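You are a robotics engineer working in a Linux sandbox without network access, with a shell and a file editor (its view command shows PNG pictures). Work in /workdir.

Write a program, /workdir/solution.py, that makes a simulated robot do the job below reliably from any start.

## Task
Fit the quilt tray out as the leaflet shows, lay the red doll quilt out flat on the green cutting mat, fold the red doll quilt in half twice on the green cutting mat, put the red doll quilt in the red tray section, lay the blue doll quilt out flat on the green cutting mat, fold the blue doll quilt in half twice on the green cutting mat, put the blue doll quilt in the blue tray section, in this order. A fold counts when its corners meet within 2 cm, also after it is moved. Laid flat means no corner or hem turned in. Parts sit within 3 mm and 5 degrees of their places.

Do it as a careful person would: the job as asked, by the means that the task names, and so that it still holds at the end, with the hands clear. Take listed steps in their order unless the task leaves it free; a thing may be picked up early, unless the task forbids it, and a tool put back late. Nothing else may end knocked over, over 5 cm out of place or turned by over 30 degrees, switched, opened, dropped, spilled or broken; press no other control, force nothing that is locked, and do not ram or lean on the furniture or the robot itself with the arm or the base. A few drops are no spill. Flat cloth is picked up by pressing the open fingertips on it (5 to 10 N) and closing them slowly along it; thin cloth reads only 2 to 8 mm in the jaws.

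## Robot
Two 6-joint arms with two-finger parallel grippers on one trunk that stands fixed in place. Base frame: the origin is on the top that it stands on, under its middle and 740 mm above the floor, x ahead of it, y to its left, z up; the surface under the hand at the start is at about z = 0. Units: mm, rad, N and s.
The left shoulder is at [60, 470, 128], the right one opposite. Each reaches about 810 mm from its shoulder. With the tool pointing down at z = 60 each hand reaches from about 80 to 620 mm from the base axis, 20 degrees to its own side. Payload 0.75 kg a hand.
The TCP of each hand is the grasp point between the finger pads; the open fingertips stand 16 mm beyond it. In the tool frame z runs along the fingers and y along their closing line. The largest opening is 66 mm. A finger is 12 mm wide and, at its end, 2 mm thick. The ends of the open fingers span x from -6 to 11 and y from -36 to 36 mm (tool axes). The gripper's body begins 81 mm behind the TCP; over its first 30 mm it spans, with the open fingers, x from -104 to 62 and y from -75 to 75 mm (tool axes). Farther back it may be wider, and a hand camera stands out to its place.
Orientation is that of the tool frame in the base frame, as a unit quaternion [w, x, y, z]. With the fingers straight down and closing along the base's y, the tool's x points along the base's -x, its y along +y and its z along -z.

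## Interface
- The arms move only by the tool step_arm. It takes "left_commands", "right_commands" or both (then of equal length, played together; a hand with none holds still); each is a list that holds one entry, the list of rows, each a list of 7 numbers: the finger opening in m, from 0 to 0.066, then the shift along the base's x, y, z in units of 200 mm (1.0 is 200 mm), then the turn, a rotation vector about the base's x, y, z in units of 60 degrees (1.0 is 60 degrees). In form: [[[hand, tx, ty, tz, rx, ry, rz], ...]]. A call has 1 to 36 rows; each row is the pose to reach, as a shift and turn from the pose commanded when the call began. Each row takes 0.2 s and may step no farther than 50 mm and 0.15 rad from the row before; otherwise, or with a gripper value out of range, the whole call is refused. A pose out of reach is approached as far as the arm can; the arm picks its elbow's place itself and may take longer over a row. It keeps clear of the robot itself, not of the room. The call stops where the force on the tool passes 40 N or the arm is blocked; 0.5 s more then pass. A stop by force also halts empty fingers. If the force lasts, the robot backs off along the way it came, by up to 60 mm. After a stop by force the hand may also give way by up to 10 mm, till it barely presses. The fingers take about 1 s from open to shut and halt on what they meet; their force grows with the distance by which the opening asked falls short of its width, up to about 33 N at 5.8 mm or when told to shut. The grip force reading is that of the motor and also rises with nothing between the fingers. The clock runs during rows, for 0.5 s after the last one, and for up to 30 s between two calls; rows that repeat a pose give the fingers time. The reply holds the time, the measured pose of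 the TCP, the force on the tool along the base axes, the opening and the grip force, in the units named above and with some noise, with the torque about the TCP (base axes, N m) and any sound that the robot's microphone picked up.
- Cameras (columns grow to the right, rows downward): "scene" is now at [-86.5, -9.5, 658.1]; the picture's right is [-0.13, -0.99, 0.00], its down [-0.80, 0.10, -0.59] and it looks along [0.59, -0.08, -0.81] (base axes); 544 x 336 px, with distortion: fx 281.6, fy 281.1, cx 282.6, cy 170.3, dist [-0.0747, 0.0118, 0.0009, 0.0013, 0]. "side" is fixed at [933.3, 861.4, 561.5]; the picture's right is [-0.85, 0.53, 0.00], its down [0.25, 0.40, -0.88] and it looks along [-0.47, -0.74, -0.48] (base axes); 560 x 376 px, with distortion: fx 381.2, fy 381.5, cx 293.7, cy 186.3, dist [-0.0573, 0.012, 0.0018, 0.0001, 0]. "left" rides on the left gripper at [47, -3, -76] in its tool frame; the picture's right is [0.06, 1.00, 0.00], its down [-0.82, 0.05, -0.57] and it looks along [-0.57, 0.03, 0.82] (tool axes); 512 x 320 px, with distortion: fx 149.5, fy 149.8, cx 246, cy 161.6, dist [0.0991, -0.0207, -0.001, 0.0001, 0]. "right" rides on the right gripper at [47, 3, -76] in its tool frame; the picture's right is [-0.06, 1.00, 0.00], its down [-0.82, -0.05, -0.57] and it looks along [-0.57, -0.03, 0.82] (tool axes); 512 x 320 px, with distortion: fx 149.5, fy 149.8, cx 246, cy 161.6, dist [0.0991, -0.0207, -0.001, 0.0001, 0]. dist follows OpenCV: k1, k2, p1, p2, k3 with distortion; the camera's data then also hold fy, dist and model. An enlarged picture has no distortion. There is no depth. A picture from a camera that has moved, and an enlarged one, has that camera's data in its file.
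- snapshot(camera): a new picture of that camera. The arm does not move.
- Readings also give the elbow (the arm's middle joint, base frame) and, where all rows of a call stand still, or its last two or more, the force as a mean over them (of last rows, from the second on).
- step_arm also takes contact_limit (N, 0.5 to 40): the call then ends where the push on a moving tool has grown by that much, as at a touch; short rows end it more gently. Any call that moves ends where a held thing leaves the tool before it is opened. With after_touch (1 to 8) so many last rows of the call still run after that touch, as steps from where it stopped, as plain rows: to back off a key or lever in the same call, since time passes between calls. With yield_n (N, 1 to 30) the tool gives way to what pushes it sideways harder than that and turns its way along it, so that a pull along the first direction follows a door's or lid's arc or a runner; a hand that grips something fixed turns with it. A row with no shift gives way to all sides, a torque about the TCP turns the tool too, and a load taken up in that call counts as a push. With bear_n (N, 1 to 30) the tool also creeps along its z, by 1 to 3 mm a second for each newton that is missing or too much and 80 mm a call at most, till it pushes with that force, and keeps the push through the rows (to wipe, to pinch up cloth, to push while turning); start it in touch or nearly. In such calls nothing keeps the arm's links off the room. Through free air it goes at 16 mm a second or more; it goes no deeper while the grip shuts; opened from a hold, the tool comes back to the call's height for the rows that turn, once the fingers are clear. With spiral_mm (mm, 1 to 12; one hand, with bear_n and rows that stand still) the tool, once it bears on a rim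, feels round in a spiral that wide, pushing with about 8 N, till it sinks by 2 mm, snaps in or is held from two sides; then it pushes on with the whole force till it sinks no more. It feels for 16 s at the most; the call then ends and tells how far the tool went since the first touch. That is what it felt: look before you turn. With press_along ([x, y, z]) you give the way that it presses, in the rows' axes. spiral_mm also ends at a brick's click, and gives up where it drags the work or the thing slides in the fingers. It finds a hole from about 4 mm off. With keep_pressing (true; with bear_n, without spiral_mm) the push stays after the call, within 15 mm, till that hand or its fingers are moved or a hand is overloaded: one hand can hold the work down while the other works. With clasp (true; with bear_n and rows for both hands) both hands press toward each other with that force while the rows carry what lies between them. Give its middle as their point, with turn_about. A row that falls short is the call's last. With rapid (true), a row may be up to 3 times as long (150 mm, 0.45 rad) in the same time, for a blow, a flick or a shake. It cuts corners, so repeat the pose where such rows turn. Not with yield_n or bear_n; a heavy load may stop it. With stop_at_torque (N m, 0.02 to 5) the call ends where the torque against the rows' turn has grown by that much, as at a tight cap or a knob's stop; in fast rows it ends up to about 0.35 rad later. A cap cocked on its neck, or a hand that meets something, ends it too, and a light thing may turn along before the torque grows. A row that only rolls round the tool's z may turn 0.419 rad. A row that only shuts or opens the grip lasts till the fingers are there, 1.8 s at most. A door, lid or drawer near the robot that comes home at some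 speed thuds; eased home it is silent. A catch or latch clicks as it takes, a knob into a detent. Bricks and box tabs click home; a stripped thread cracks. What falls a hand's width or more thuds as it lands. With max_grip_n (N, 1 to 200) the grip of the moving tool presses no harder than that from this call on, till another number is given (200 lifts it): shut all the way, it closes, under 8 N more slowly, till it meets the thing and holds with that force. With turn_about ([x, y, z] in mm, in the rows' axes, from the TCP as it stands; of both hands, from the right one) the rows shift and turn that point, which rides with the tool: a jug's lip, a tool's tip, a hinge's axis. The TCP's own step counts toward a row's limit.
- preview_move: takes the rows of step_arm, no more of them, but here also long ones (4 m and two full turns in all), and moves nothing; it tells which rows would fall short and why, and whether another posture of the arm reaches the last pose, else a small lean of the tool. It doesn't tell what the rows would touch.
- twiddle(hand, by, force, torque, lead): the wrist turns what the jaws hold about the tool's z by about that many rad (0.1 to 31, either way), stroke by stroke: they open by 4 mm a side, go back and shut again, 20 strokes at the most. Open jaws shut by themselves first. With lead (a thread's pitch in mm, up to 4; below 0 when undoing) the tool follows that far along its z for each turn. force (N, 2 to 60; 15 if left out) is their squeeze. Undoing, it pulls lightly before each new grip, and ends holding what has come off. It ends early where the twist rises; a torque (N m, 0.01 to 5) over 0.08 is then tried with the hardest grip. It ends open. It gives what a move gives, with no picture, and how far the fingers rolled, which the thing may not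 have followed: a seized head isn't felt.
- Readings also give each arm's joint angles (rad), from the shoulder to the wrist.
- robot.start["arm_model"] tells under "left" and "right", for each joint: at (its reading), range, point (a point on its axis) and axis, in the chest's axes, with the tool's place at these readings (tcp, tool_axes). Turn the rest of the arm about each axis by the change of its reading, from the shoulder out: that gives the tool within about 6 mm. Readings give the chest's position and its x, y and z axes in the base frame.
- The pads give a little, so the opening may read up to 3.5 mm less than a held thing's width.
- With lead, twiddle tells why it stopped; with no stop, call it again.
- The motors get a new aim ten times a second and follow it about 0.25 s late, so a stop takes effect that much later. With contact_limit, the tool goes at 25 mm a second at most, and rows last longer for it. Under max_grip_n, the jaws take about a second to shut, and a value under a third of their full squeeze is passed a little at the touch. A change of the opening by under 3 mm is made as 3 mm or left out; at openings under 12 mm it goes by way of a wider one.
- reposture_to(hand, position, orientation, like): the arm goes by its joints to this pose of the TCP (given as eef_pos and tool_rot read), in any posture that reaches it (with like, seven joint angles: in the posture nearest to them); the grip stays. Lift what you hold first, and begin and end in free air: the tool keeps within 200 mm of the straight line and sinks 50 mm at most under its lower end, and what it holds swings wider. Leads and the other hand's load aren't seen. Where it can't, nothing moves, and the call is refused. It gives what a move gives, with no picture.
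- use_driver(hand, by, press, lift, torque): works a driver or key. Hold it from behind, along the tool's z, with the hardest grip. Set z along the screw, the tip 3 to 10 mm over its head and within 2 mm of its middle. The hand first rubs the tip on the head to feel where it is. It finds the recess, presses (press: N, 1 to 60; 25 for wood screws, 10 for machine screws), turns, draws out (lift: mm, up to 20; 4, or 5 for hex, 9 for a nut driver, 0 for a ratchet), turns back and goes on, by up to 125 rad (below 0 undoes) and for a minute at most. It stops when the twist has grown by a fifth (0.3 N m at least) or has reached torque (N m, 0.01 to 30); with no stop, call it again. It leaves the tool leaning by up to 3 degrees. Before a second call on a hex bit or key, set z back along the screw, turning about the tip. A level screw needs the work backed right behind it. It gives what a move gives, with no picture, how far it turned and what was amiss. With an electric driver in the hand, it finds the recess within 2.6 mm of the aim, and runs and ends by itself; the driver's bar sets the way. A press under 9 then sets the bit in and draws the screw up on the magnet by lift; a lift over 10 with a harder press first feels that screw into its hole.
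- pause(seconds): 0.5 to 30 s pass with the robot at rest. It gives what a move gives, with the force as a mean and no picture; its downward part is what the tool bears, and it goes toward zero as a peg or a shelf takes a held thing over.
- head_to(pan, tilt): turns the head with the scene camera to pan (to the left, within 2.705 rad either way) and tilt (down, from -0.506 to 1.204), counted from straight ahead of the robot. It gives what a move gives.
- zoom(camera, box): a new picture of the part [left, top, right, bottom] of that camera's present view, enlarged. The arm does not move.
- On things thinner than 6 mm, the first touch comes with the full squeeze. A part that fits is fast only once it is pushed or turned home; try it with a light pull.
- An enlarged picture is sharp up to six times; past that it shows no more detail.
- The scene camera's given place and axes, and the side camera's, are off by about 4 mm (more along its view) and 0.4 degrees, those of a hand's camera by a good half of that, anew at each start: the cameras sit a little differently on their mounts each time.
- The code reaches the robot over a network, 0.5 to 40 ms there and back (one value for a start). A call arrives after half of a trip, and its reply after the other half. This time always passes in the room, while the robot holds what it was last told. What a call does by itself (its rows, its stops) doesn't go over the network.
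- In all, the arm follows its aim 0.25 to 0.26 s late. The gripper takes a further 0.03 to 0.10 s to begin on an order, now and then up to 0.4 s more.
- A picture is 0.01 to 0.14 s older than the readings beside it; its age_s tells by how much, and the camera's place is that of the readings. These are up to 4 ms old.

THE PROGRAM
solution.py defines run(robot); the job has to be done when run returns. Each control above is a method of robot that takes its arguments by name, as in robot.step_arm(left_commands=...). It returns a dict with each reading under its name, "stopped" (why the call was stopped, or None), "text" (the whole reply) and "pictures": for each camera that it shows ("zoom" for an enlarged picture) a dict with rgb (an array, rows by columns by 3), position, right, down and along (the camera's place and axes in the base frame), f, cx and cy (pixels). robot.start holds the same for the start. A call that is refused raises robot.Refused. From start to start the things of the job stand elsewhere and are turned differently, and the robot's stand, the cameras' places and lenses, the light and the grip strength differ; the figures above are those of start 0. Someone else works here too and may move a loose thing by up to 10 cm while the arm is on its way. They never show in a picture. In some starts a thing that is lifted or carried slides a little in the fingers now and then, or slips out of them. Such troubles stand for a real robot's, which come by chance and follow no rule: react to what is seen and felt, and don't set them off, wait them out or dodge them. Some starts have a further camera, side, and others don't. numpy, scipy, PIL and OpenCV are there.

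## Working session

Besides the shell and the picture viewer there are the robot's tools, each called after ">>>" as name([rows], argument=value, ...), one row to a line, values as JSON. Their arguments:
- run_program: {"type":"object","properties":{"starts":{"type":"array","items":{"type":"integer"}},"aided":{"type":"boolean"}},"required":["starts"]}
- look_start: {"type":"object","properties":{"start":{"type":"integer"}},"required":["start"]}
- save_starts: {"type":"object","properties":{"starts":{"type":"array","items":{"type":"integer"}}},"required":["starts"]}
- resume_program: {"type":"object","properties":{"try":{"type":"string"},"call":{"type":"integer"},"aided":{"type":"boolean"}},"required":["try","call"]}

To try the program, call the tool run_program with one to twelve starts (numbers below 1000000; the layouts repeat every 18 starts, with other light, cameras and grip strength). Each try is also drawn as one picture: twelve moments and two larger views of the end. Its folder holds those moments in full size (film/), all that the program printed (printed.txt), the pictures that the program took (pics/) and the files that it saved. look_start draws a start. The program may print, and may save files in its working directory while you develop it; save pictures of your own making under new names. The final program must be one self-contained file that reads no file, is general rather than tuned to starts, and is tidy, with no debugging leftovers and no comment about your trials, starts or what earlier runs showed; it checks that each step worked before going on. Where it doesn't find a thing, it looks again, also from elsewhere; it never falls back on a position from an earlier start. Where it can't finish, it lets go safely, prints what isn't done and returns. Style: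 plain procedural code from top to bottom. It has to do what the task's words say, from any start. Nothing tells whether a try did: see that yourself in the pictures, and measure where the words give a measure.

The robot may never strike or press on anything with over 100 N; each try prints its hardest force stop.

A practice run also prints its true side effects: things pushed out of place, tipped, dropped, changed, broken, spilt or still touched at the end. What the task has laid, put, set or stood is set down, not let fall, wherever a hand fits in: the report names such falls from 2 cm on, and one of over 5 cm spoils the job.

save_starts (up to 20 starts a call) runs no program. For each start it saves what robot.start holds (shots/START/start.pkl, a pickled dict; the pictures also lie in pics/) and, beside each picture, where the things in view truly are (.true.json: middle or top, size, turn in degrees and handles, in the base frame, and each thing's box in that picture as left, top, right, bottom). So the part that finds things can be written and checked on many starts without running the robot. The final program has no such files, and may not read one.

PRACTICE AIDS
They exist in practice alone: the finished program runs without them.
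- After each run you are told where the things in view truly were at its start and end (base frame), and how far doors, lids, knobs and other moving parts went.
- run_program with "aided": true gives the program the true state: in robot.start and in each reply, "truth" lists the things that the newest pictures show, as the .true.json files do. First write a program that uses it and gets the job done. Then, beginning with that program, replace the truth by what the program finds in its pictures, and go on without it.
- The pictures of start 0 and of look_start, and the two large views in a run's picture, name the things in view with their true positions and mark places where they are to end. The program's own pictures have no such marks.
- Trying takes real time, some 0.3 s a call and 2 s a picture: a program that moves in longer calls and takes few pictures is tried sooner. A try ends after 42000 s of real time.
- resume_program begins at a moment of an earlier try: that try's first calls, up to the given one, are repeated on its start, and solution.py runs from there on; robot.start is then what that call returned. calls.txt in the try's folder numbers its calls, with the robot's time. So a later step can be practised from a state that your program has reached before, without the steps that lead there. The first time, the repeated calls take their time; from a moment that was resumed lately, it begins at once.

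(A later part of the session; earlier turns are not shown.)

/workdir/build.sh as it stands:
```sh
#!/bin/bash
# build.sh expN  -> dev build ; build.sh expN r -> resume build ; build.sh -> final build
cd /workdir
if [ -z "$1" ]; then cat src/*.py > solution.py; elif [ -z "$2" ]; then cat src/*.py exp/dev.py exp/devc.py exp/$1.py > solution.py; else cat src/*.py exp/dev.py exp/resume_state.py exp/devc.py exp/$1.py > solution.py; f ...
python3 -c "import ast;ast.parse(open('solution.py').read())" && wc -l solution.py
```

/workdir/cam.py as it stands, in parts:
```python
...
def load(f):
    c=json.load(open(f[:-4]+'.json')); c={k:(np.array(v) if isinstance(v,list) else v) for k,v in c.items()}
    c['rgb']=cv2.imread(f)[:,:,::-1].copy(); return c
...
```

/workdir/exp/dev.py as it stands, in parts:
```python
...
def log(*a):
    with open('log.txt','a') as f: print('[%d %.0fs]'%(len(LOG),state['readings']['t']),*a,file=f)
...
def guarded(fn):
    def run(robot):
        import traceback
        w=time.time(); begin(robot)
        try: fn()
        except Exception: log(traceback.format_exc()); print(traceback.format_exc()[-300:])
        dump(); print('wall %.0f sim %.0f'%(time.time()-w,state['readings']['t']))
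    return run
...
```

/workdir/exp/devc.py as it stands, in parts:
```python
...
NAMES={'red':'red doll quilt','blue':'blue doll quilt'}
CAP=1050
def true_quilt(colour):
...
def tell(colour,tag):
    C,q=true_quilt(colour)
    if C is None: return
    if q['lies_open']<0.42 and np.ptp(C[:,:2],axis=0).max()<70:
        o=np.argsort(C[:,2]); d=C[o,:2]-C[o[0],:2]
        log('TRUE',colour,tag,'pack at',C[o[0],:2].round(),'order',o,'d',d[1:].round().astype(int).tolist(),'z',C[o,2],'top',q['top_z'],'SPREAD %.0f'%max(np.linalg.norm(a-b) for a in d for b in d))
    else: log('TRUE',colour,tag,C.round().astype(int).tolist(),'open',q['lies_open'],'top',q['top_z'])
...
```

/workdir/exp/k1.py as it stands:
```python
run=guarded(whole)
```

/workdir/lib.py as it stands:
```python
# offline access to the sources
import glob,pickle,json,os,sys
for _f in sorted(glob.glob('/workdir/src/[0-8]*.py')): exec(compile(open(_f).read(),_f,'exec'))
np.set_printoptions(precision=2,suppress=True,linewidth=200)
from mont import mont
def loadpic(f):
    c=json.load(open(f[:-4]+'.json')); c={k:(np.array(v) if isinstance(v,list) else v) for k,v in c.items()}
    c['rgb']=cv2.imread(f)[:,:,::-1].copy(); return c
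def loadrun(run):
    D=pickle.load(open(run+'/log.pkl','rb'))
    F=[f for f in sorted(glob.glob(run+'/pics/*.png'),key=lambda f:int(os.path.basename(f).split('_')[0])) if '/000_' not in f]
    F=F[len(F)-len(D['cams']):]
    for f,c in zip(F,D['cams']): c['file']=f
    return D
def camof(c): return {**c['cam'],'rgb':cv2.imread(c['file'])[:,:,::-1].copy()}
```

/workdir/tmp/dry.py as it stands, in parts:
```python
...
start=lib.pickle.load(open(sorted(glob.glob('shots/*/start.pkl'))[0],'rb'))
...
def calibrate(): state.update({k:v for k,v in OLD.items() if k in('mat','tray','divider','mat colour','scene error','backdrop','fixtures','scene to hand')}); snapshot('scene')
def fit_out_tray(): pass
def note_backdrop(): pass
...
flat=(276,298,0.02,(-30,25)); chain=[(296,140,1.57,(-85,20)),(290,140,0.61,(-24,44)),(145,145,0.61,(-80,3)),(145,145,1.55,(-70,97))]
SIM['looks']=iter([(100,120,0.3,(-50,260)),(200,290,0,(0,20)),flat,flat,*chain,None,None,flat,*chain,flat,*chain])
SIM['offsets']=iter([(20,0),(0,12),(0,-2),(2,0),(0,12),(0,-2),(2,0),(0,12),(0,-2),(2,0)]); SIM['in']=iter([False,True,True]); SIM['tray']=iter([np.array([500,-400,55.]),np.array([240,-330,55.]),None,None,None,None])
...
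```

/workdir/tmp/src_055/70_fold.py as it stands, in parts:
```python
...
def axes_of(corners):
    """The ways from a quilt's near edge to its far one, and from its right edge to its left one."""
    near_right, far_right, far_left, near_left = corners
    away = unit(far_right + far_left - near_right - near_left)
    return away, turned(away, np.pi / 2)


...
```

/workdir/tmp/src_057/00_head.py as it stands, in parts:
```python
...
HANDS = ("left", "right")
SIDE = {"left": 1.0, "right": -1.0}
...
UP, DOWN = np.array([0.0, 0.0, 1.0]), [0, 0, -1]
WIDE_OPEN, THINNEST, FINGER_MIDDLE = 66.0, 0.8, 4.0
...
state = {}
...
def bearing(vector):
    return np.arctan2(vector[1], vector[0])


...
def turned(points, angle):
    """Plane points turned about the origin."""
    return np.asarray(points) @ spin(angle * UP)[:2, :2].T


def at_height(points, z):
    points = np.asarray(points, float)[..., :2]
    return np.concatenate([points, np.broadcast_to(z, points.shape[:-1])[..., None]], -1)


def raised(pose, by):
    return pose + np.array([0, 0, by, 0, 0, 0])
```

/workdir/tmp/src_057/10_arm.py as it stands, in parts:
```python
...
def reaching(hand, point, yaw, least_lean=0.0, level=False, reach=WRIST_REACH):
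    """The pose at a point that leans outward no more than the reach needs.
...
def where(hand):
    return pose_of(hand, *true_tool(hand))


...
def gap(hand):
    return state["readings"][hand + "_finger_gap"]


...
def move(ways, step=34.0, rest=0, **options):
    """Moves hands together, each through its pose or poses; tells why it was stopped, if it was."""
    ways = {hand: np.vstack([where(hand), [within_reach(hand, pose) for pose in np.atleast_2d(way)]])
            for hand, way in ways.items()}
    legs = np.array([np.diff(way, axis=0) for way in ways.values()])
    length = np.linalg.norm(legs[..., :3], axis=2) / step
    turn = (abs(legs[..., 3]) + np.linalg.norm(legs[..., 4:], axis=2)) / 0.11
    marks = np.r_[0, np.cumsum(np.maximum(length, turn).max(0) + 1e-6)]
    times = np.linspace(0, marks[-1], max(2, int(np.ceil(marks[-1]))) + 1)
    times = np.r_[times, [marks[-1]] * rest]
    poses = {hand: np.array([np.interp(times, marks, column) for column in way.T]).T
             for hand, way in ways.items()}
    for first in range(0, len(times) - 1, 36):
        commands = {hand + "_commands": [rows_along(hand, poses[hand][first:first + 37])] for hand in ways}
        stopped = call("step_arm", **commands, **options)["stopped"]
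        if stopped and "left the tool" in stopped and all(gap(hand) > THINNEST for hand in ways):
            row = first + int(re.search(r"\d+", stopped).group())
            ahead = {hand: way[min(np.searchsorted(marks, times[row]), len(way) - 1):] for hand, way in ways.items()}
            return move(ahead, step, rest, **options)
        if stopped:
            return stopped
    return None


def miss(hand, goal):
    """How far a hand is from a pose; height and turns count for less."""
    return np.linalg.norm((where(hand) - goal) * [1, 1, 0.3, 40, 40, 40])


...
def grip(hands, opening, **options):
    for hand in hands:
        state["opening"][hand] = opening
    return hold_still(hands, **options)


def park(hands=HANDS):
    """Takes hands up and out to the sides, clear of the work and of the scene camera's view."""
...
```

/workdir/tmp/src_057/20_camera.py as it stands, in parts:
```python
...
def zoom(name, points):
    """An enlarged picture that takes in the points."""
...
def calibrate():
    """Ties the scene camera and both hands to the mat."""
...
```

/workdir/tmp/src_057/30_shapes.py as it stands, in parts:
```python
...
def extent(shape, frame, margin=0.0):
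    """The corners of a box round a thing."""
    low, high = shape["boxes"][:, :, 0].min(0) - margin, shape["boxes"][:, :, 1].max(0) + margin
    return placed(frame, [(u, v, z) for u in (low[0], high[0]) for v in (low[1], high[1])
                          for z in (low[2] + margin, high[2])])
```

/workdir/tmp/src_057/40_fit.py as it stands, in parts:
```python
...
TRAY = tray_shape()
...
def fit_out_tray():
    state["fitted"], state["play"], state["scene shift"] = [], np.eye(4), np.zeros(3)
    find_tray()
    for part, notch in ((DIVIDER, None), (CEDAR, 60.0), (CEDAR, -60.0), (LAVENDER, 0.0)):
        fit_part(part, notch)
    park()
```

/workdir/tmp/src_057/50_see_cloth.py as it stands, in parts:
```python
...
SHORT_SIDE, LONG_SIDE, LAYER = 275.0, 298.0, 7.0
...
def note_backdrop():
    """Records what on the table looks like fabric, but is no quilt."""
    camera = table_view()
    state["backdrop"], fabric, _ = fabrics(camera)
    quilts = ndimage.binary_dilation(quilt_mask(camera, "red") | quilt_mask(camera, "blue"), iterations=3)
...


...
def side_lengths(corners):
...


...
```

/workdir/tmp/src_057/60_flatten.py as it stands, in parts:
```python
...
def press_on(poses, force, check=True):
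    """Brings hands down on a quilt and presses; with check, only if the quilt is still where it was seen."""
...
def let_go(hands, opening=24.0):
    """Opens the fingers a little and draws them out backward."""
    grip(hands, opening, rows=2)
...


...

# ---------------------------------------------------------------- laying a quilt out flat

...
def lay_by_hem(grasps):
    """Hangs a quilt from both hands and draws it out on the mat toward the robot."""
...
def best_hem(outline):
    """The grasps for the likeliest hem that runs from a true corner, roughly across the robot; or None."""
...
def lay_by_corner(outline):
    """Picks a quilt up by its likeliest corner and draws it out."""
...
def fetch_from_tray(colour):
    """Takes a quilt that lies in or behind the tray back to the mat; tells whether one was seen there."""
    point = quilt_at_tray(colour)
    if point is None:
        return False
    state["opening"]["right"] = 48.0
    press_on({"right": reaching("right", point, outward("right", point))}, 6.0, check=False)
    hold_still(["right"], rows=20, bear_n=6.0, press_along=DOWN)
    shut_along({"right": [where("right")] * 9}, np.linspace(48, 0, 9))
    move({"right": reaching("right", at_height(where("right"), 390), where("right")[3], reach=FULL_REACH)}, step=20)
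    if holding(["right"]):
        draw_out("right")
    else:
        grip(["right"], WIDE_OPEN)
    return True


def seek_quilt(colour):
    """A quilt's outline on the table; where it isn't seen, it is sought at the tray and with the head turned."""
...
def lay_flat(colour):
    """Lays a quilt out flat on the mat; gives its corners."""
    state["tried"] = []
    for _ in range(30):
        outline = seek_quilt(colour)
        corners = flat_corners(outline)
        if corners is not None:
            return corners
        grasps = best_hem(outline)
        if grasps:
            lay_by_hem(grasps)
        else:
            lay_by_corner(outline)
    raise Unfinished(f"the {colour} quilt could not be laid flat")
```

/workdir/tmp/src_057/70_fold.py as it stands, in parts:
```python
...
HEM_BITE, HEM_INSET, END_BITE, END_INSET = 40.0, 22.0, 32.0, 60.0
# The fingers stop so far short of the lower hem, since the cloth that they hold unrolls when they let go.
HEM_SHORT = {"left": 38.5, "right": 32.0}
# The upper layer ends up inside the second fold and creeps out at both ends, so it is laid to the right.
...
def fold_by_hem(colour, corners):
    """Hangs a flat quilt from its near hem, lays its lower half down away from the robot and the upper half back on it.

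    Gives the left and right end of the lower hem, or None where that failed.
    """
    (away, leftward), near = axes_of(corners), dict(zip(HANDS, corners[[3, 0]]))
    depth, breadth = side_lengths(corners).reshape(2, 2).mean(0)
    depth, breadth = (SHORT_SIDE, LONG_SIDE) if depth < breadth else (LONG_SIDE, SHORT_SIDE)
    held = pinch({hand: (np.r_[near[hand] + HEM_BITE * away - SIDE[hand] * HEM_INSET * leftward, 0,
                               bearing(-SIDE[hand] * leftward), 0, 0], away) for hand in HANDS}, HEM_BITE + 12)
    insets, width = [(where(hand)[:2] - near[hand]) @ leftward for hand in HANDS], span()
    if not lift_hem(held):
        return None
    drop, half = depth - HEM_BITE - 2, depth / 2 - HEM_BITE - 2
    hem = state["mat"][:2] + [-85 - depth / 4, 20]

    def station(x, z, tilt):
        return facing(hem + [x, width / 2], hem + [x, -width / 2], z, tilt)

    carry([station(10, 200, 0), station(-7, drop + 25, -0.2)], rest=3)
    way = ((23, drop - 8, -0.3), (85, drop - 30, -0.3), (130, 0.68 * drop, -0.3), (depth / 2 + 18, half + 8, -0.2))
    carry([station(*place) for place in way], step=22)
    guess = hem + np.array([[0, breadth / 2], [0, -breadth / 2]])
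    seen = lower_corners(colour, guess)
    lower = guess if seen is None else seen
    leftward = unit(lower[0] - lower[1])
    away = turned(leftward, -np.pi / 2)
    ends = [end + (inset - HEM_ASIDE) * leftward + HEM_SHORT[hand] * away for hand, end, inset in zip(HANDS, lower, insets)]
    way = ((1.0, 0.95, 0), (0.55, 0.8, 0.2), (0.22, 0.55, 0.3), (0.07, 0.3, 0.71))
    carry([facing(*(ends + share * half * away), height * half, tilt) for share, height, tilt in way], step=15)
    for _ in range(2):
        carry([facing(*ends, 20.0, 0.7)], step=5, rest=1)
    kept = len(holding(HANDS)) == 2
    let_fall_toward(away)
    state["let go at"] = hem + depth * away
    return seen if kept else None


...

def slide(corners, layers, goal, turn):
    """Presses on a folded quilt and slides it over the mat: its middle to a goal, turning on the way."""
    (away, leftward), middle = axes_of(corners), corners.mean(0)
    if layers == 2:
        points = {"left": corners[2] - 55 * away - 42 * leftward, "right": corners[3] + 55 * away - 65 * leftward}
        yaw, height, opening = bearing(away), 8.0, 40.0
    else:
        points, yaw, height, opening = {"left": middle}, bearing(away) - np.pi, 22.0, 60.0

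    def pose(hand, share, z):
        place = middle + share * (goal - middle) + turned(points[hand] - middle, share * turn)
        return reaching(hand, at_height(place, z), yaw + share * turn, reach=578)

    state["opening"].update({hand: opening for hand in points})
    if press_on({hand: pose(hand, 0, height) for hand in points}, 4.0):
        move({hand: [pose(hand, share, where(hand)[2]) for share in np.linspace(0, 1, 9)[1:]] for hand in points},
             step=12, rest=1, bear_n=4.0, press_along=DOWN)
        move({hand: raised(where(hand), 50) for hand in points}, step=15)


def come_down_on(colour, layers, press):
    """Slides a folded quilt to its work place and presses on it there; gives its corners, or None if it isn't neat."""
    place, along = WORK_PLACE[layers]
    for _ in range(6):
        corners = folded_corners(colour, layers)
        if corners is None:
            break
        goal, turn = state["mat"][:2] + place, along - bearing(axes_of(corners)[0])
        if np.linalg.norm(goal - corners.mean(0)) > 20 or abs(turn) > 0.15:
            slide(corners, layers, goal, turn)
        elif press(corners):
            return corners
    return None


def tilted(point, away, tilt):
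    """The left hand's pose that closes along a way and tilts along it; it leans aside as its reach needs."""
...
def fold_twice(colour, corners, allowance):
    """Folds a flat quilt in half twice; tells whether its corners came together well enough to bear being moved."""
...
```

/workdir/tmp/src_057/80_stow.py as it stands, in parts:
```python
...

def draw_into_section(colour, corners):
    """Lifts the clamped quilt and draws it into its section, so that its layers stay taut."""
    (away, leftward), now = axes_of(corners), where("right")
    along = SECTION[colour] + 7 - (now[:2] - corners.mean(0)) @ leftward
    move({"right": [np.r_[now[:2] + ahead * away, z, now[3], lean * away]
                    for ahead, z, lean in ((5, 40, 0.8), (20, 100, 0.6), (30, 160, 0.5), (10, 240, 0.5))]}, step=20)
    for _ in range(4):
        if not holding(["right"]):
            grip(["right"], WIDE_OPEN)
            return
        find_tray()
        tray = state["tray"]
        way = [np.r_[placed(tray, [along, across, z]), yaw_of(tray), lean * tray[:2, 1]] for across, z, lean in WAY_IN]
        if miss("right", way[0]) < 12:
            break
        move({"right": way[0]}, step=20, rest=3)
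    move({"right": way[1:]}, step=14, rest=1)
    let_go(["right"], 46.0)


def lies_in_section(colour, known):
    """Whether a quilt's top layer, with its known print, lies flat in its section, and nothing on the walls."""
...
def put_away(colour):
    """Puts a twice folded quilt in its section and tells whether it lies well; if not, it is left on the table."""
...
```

```bash
cd /workdir && python3 - <<'EOF'
import glob,json,numpy as np
for d in sorted(glob.glob('shots/*'),key=lambda s:int(s.split('/')[1]))[:18]:
    f=sorted(glob.glob(d+'/pics/*scene*.true.json'))
    T=json.load(open(f[0])); T=T if isinstance(T,list) else T.get('things',T)
    g={t['name']:t for t in T}
    m=g['green cutting mat']; c=np.array(m.get('top',m.get('middle')))[:2]
    s=d+' mat %s '%c
    for n,t in g.items():
        if 'holder' in n or 'rack' in n or 'stand' in n: s+='%s %s size %s turn %s '%(n,np.array(t.get('top',t.get('middle')))[:2]-c,t.get('size'),t.get('turn'))
        if 'doll quilt' in n: s+='%s %s '%(n[:4],(np.array(t.get('top',t.get('middle',[0,0])))[:2]-c))
    print(s)
print(list(g))
EOF
grep -h "TRUE .* lay_by_hem \[\[" runs/056_start5[3-6]/log.txt | tail -8 | cut -c1-200
```

```text
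[408 669s] TRUE blue lay_by_hem [[189, 118, 8], [192, -174, 6], [468, -174, 3], [456, 119, 16]] open 1.0 top 16.0
[446 736s] TRUE blue lay_by_hem [[304, -39, 3], [164, -143, 19], [170, -134, 6], [332, -52, 3]] open 0.34 top 36.0
[463 775s] TRUE blue lay_by_hem [[303, 60, 3], [174, -127, 3], [295, -90, 3], [313, 108, 7]] open 0.4 top 36.0
[508 868s] TRUE blue lay_by_hem [[161, 92, 3], [459, 99, 3], [444, -178, 7], [161, -177, 3]] open 0.97 top 11.0
[524 898s] TRUE blue lay_by_hem [[483, 108, 6], [190, 106, 12], [192, -168, 3], [484, -165, 7]] open 0.99 top 12.0
[564 961s] TRUE blue lay_by_hem [[239, 115, 3], [217, 99, 3], [217, -172, 16], [218, -157, 4]] open 0.41 top 29.0
[580 996s] TRUE blue lay_by_hem [[323, 117, 6], [271, 100, 3], [268, -174, 4], [330, -158, 8]] open 0.47 top 39.0
[596 1026s] TRUE blue lay_by_hem [[189, 117, 6], [483, 122, 4], [493, -156, 10], [197, -158, 3]] open 1.0 top 10.0Traceback (most recent call last):
  File "<stdin>", line 9, in <module>
IndexError: too many indices for array: array is 0-dimensional, but 1 were indexed
```

```bash
cd /workdir && python3 - <<'EOF'
import glob,json,numpy as np
for d in sorted(glob.glob('shots/*'),key=lambda s:int(s.split('/')[1]))[:18]:
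    f=sorted(glob.glob(d+'/pics/*scene*.true.json'))
    T=json.load(open(f[0])); T=T if isinstance(T,list) else T.get('things',T)
    g={t['name']:t for t in T}
    if d.endswith('/0'): print({n:{k:v for k,v in t.items() if k not in('box',)} for n,t in g.items() if 'block' not in n and 'doll' not in n})
    c=np.array(g['green cutting mat']['top'])[:2]
    s=d+' mat %s '%c
    for n,t in g.items():
        if 'holder' in n or 'rack' in n or 'stand' in n or 'tray'in n: s+='| %s %s %s'%(n[:12],np.array(t['top'])[:2]-c if 'top' in t else None,t.get('turn'))
    print(s)
EOF
```

```text
{'oak quilt tray': {'name': 'oak quilt tray', 'centre': [379.0, -368.0, 25.0], 'size': [212.0, 406.0, 50.0], 'yaw': -87.0, 'tilt': 0, 'foot_top_z': [0.0, 50.0]}, 'tray divider': {'name': 'tray divider', 'centre': [290.0, -195.0, 36.0], 'size': [194.0, 12.0, 56.0], 'yaw': 0.0, 'tilt': 0, 'foot_top_z': [8.0, 64.0]}, 'green cutting mat': {'name': 'green cutting mat', 'top': [380.0, 0.0, 0.0], 'size': [380.0, 380.0], 'yaw': -90.0}, 'red tray section': {'name': 'red tray section', 'top': [275.0, -373.0, 6.0], 'size': [192.0, 178.0], 'yaw': -87.0}, 'blue tray section': {'name': 'blue tray section', 'top': [483.0, -362.0, 6.0], 'size': [192.0, 178.0], 'yaw': -87.0}, 'fittings holder': {'name': 'fittings holder', 'centre': [375.0, -195.0, 10.0], 'size': [56.0, 370.0, 20.0], 'yaw': -90.0, 'tilt': 0, 'foot_top_z': [0.0, 20.0]}}
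shots/0 mat [380.   0.] | oak quilt tr None None| tray divider None None| red tray sec [-105. -373.] None| blue tray se [ 103. -362.] None| fittings hol None None
shots/1 mat [380.   0.] | oak quilt tr None None| tray divider None None| red tray sec [-109. -365.] None| blue tray se [  99. -368.] None| fittings hol None None
shots/2 mat [380. -50.] | oak quilt tr None None| tray divider None None| red tray sec [-102. -366.] None| blue tray se [ 106. -370.] None| fittings hol None None
shots/3 mat [380. -50.] | oak quilt tr None None| tray divider None None| red tray sec [-111. -368.] None| blue tray se [  97. -369.] None| fittings hol None None
shots/4 mat [380. -50.] | oak quilt tr None None| tray divider None None| red tray sec [-105. -359.] None| blue tray se [ 103. -360.] None| fittings hol None None
shots/5 mat [380.   0.] | oak quilt tr None None| tray divider None None| red tray sec [-109. -347.] None| blue tray se [  99. -351.] None| fittings hol None None
shots/6 mat [380. -50.] | oak quilt tr None None| tray divider None None| red tray sec [-104. -362.] None| blue tray se [ 104. -362.] None| fittings hol None None
shots/7 mat [380.   0.] | oak quilt tr None None| tray divider None None| red tray sec [ -99. -360.] None| blue tray se [ 109. -360.] None| fittings hol None None| quilt tray l None None
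shots/8 mat [380.   0.] | oak quilt tr None None| tray divider None None| red tray sec [-105. -350.] None| blue tray se [ 103. -356.] None| fittings hol None None
shots/9 mat [380. -50.] | oak quilt tr None None| tray divider None None| red tray sec [-104. -364.] None| blue tray se [ 104. -372.] None| fittings hol None None
shots/10 mat [380.   0.] | oak quilt tr None None| tray divider None None| red tray sec [-106. -348.] None| blue tray se [ 102. -352.] None| fittings hol None None| quilt tray l None None
shots/11 mat [380. -50.] | oak quilt tr None None| tray divider None None| red tray sec [-109. -360.] None| blue tray se [  99. -351.] None| fittings hol None None
shots/12 mat [380.   0.] | oak quilt tr None None| tray divider None None| red tray sec [-112. -357.] None| blue tray se [  96. -355.] None| fittings hol None None
shots/13 mat [380.   0.] | oak quilt tr None None| tray divider None None| red tray sec [-106. -360.] None| blue tray se [ 102. -359.] None| fittings hol None None
shots/14 mat [380.   0.] | oak quilt tr None None| tray divider None None| red tray sec [-105. -364.] None| blue tray se [ 103. -375.] None| fittings hol None None| quilt tray l None None
shots/15 mat [380. -50.] | oak quilt tr None None| tray divider None None| red tray sec [-105. -368.] None| blue tray se [ 103. -367.] None| fittings hol None None
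shots/16 mat [380. -50.] | oak quilt tr None None| tray divider None None| red tray sec [-103. -365.] None| blue tray se [ 105. -371.] None| fittings hol None None
shots/17 mat [380. -50.] | oak quilt tr None None| tray divider None None| red tray sec [ -99. -360.] None| blue tray se [ 109. -360.] None| fittings hol None None| quilt tray l None None
```

```bash
cd /workdir && rm -rf tmp/src_057b && cp -r src tmp/src_057b && grep -h -B3 "TRUE .* paend" runs/056_start*/log.txt | grep "move right" | cut -c1-200
```

```text
[286 451s]   move right (281.5 -447.4 21.9 | 2.8 -1.5 29.8) err (-3.0 5.1 0.6 | -0.0 -1.0 1.3) F [-4.9, 3.1, 5.4] gap 10.2 
[536 894s]   move right (485.2 -440.8 21.1 | 3.9 -2.0 29.7) err (-3.9 3.7 1.5 | 1.0 0.4 0.9) F [-7.6, 1.7, 1.5] gap 10.6 
[365 603s]   move right (284.0 -393.8 22.9 | 0.5 -0.3 29.8) err (-3.3 2.0 0.9 | 0.5 -0.4 1.2) F [1.2, 0.9, 5.6] gap 10.1 
[473 731s]   move right (270.2 -406.4 22.4 | 0.3 -0.1 29.8) err (-3.6 2.8 3.6 | 0.3 -0.6 1.2) F [1.7, 0.9, 4.9] gap 10.8 
[620 986s]   move right (474.9 -408.0 22.3 | 1.6 -0.9 29.8) err (-3.7 2.2 3.7 | 0.5 0.3 1.2) F [1.9, 1.0, 5.6] gap 10.6 
[283 451s]   move right (276.4 -401.9 22.3 | -2.8 1.5 29.8) err (-4.3 3.4 4.0 | 0.3 -0.4 1.3) F [1.4, 1.4, 4.3] gap 10.2 
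[595 1046s]   move right (478.2 -415.1 21.8 | -1.0 0.5 29.8) err (-5.7 5.7 6.0 | 0.9 -0.0 1.4) F [0.8, 0.9, 6.1] gap 10.2 
[389 637s]   move right (283.5 -456.0 21.3 | 0.1 -0.1 29.8) err (-0.2 6.3 0.3 | 0.5 -0.8 1.4) F [-4.5, 4.8, 6.9] gap 10.2 
[589 984s]   move right (489.3 -458.8 21.8 | 1.6 -0.8 29.8) err (-5.9 10.1 2.1 | 0.9 0.2 1.2) F [-7.2, 4.4, 5.2] gap 10.8 
[352 556s]   move right (287.7 -415.4 22.4 | 3.2 -1.7 29.7) err (-2.9 1.3 3.7 | 0.3 -0.2 1.0) F [-2.7, 1.6, 4.2] gap 10.6 
[485 786s]   move right (490.3 -406.0 23.0 | 4.3 -2.2 29.7) err (-5.9 3.4 3.7 | 0.4 -0.3 1.1) F [-5.2, 1.6, 3.8] gap 10.8 
[481 798s]   move right (269.5 -406.7 22.6 | -0.4 0.2 29.8) err (-3.3 3.4 1.7 | 0.5 -0.4 1.1) F [0.2, 0.6, 6.1] gap 9.6 
[636 1084s]   move right (474.8 -411.7 22.2 | 1.5 -0.8 29.8) err (-5.5 3.9 5.0 | 0.8 0.1 1.0) F [-0.8, 1.1, 5.6] gap 10.8 
[340 544s]   move right (281.6 -460.3 22.2 | -1.5 0.8 29.8) err (-2.0 4.6 1.7 | 0.4 -0.4 1.0) F [-4.1, 4.4, 5.4] gap 10.2 
[674 1158s]   move right (485.3 -470.0 22.1 | 0.4 -0.2 29.8) err (-3.7 4.3 4.3 | 0.6 0.1 0.9) F [-7.7, 2.3, 3.5] gap 10.4 
[303 468s]   move right (284.8 -450.8 21.9 | -0.0 0.0 29.8) err (-1.5 3.2 1.3 | 0.4 -0.4 1.2) F [-4.0, 4.2, 5.7] gap 10.0 
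[449 724s]   move right (488.5 -455.3 21.4 | 1.9 -1.0 29.8) err (-6.0 3.9 4.1 | 0.4 0.0 1.0) F [-6.0, 1.6, 2.0] gap 10.0 
```

```bash
cd /workdir && python3 - <<'EOF'
import re
def sub(f,a,b):
    s=open(f).read(); assert s.count(a)==1,(f,a,s.count(a)); open(f,'w').write(s.replace(a,b))
s=open('src/70_fold.py').read()
old=s[s.index('def slide('):s.index('def come_down_on')]
sub('src/70_fold.py',old,'')
new='''def slide(corners, layers, goal, turn):
    """Presses on a quilt and slides it over the mat: its middle to a goal, turning on the way.

    A flat one swings out to the left, so that its corners clear the holder.
    """
    (away, leftward), middle = axes_of(corners), corners.mean(0)
    if layers == 1:
        points = {hand: middle + SIDE[hand] * 100 * (away + leftward) for hand in HANDS}
        yaw, height, opening, swing = bearing(away) - np.pi / 4, 0.0, 40.0, 20.0
    elif layers == 2:
        points = {"left": corners[2] - 55 * away - 42 * leftward, "right": corners[3] + 55 * away - 65 * leftward}
        yaw, height, opening, swing = bearing(away), 8.0, 40.0, 0.0
    else:
        points = {"left": middle}
        yaw, height, opening, swing = bearing(away) - np.pi, 22.0, 60.0, 0.0

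    def pose(hand, share, z):
        pivot = middle + share * (goal - middle) + [0, swing * np.sin(np.pi * share)]
        return reaching(hand, at_height(pivot + turned(points[hand] - middle, share * turn), z), yaw + share * turn, reach=578)

    state["opening"].update({hand: opening for hand in points})
    if press_on({hand: pose(hand, 0, height) for hand in points}, 4.0):
        move({hand: [pose(hand, share, where(hand)[2]) for share in np.linspace(0, 1, 9)[1:]] for hand in points},
             step=12, rest=1, bear_n=4.0, press_along=DOWN)
        move({hand: raised(where(hand), 50) for hand in points}, step=15)


'''
sub('src/60_flatten.py','# ---------------------------------------------------------------- laying a quilt out flat',new+'# ---------------------------------------------------------------- laying a quilt out flat')
sub('src/60_flatten.py','''    """Lays a quilt out flat on the mat; gives its corners."""''','''    """Lays a quilt out flat on the mat, with a long side toward the robot; gives its corners."""''')
sub('src/60_flatten.py','''        if corners is not None:
            return corners
        grasps = best_hem(outline)
        if grasps:
            lay_by_hem(grasps)
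        else:
            lay_by_corner(outline)
''','''        if corners is None:
            grasps = best_hem(outline)
            if grasps:
                lay_by_hem(grasps)
            else:
                lay_by_corner(outline)
        elif side_lengths(corners)[::2].sum() > side_lengths(corners)[1::2].sum():
            slide(corners, 1, state["mat"][:2] + [-24, 22], np.pi / 2 - bearing(axes_of(corners)[0]))
        else:
            return corners
''')
sub('src/70_fold.py','''    depth, breadth = side_lengths(corners).reshape(2, 2).mean(0)
    depth, breadth = (SHORT_SIDE, LONG_SIDE) if depth < breadth else (LONG_SIDE, SHORT_SIDE)
''','')
sub('src/70_fold.py','''    drop, half = depth - HEM_BITE - 2, depth / 2 - HEM_BITE - 2
    hem = state["mat"][:2] + [-85 - depth / 4, 20]
''','''    drop, half = SHORT_SIDE - HEM_BITE - 2, SHORT_SIDE / 2 - HEM_BITE - 2
    hem = state["mat"][:2] + [-85 - SHORT_SIDE / 4, 20]
''')
sub('src/70_fold.py','(depth / 2 + 18, half + 8, -0.2))','(SHORT_SIDE / 2 + 18, half + 8, -0.2))')
sub('src/70_fold.py','[[0, breadth / 2], [0, -breadth / 2]]','[[0, LONG_SIDE / 2], [0, -LONG_SIDE / 2]]')
sub('src/70_fold.py','hem + depth * away','hem + SHORT_SIDE * away')
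sub('src/70_fold.py','{"left": 38.5, "right": 32.0}','{"left": 35.5, "right": 32.0}')
sub('src/10_arm.py','and all(gap(hand) > THINNEST for hand in ways)','and any(gap(hand) > THINNEST for hand in ways)')
sub('src/80_stow.py','''    """Lifts the clamped quilt and draws it into its section, so that its layers stay taut."""''','''    """Lifts the clamped quilt and draws it into its section with its layers taut; tells whether it was set down there."""''')
sub('src/80_stow.py','''            grip(["right"], WIDE_OPEN)
            return
''','''            grip(["right"], WIDE_OPEN)
            return False
''')
sub('src/80_stow.py','''    move({"right": way[1:]}, step=14, rest=1)
    let_go(["right"], 46.0)
''','''    move({"right": way[1:]}, step=14, rest=1)
    arrived = gap("right") > 7.5 and miss("right", way[-1]) < 20
    let_go(["right"], 46.0)
    return arrived
''')
sub('src/80_stow.py','''    draw_into_section(colour, corners)
    if lies_in_section(colour, known):
''','''    if draw_into_section(colour, corners) and lies_in_section(colour, known):
''')
EOF
sed -i 's/^CAP=1050/CAP=2600/' exp/devc.py
cat > exp/k3.py <<'EOF'
# turn a flat quilt; forced failures of the stow, and the recovery
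_mv=move
def move(ways,**kw):
    w=ways.get('right')
    if state.get('doing')=='pa' and state.get('drop') is not None and isinstance(w,list) and len(w)==7:
        k=state.pop('drop'); _mv({'right':w[:k]},**kw); grip(['right'],40.0); grip(['right'],0.0); log('FORCED DROP',k); return 'dropped'
    return _mv(ways,**kw)
def parts(tag):
    zoom('scene',extent(TRAY,state['tray'],30))
    log('PARTS',tag,[(t['name'][:7],t['centre'],t['yaw'],t['tilt']) for t in state['readings'].get('truth',[]) if 'centre' in t and 'doll' not in t['name']])
def main():
    global lies_in_section
    v=int(round(state['robot'].start['pictures']['scene']['f']*100))
    import itertools
    calibrate(); fit_out_tray(); note_backdrop(); parts('fitted')
    plan=PLAN[round(state['robot'].start['pictures']['scene']['f'],2)]; colour,drop=plan; log('PLAN',plan)
    c=lay_flat(colour)
    if not any(e['kind']=='slide' for e in state['events']):
        slide(c,1,state['mat'][:2]+[-13,22],np.pi/2-bearing(axes_of(c)[0])); c=lay_flat(colour)
    for attempt in range(3):
        if fold_twice(colour,c,3+3*attempt): break
        c=lay_flat(colour)
    state['drop']=drop
    _li=lies_in_section
    def lies_in_section(*a): r=_li(*a); tell(colour,'stowed'); parts('stowed'); return False
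    put_away(colour); park(); parts('fetched')
    o=seek_quilt(colour); g=best_hem(o)
    lay_by_hem(g) if g else lay_by_corner(o)
    seek_quilt(colour); parts('end')
run=guarded(main)
EOF
grep -h "^\[2 " runs/057_start59/log.txt | head -2; python3 - <<'EOF'
import json
for s in (47,48,49,50,51,52,53,54,55,56,57,58):
    print(s,json.load(open('/workdir/runs/056_start%d/pics/000_scene.json'%s))['f'],end='; ')
EOF
```

```text
[2 4s]   pic 0 scene
47 255.0; 48 293.1; 49 269.8; 50 298.8; 51 286.3; 52 243.0; 53 299.9; 54 287.3; 55 273.3; 56 286.2; 57 260.1; 58 287.8; 
```

```bash
cd /workdir && sed -i "s/SIM\['looks'\]=iter(\[(100,120,0.3,(-50,260)),(200,290,0,(0,20)),flat,flat/SIM['looks']=iter([(100,120,0.3,(-50,260)),(200,290,0,(0,20)),(298,276,0.02,(-13,28)),flat,flat/" tmp/dry.py && sed -i "s/def fit_out_tray(): pass/def fit_out_tray(): state.update({'fitted':[],'play':np.eye(4),'scene shift':np.zeros(3)})/" tmp/dry.py && python3 tmp/dry.py && grep -A12 ">> slide" tmp/log.txt | head -16 | cut -c1-170; grep -E "<< (put_away|fold_twice)|Error|Stopped" tmp/log.txt
python3 - <<'EOF'
s=open('/workdir/exp/k3.py').read()
P={255.0:('red',None),293.1:('blue',None),269.8:('red',None),298.8:('blue',None),286.3:('red',None),243.0:('blue',None),299.9:('red',1),287.3:('blue',1),273.3:('red',2),286.2:('blue',3),260.1:('red',4),287.8:('blue',2)}
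s=s.replace("PLAN[round(state['robot'].start['pictures']['scene']['f'],2)]","PLAN[round(state['robot'].start['pictures']['scene']['f'],1)]").replace("    v=int(round(state['robot'].start['pictures']['scene']['f']*100))\n    import itertools\n","")
open('/workdir/exp/k3.py','w').write('PLAN=%r\n'%P+s)
import pickle
print(pickle.load(open('/workdir/shots/0/start.pkl','rb'))['pictures']['scene']['f'])
EOF
./build.sh k3; python3 -m pyflakes solution.py 2>/dev/null | head
```

```text
The tray is fitted out, and both quilts lie folded in their sections.
wall 14 sim 548
589.9289982644864
[29 51s] >> slide
[30 55s]   move left (470.1 133.4 35.0 | -43.9 0.0 0.0) err (0.0 0.0 0.0 | 0.0 -0.0 -0.0) F 0 gap 40.0 
[30 55s]   move right (274.2 -70.6 35.0 | -43.9 0.0 0.0) err (0.0 -0.0 0.0 | -0.0 -0.0 -0.0) F 0 gap 40.0 
[30 55s] >> quilt_has_moved
[30 55s] << quilt_has_moved False
[31 56s]   move left (470.1 133.4 9.0 | -43.9 0.0 0.0) err (0.0 0.0 -0.0 | -0.0 -0.0 -0.0) F 0 gap 40.0 
[31 56s]   move right (274.2 -70.6 9.0 | -43.9 0.0 0.0) err (0.0 0.0 0.0 | 0.0 -0.0 -0.0) F 0 gap 40.0 
[32 58s]   hold left {'bear_n': 4.0, 'press_along': [0, 0, -1]} (470.1 133.4 9.0 | -43.9 -0.0 -0.0) F 0 gap 40.0 0 
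[32 58s]   hold right {'bear_n': 4.0, 'press_along': [0, 0, -1]} (274.2 -70.6 9.0 | -43.9 -0.0 -0.0) F 0 gap 40.0 0 
[33 63s]   move left (261.1 125.4 9.0 | 45.0 0.0 -0.0) err (0.0 0.0 -0.0 | 0.0 0.0 0.0) F 0 gap 40.0 
[33 63s]   move right (461.1 -74.6 9.0 | 45.0 0.0 0.0) err (0.0 -0.0 -0.0 | -0.0 0.0 -0.0) F 0 gap 40.0 
[34 64s]   move left (261.1 125.4 59.0 | 45.0 0.0 0.0) err (0.0 0.0 0.0 | 0.0 0.0 -0.0) F 0 gap 40.0 
[34 64s]   move right (461.1 -74.6 59.0 | 45.0 0.0 0.0) err (0.0 0.0 0.0 | 0.0 0.0 -0.0) F 0 gap 40.0 
--
[84 129s] >> slide
[85 133s]   move left (272.2 116.4 43.0 | 90.0 0.0 0.0) err (0.0 -0.0 0.0 | 0.0 -0.0 -0.0) F 0 gap 40.0 
[58 98s] << fold_twice False
[108 167s] << fold_twice True
[166 289s] << put_away False
[231 357s] << fold_twice True
[264 418s] << put_away True
[314 486s] << fold_twice True
[347 548s] << put_away True
281.6
2134 solution.py
```

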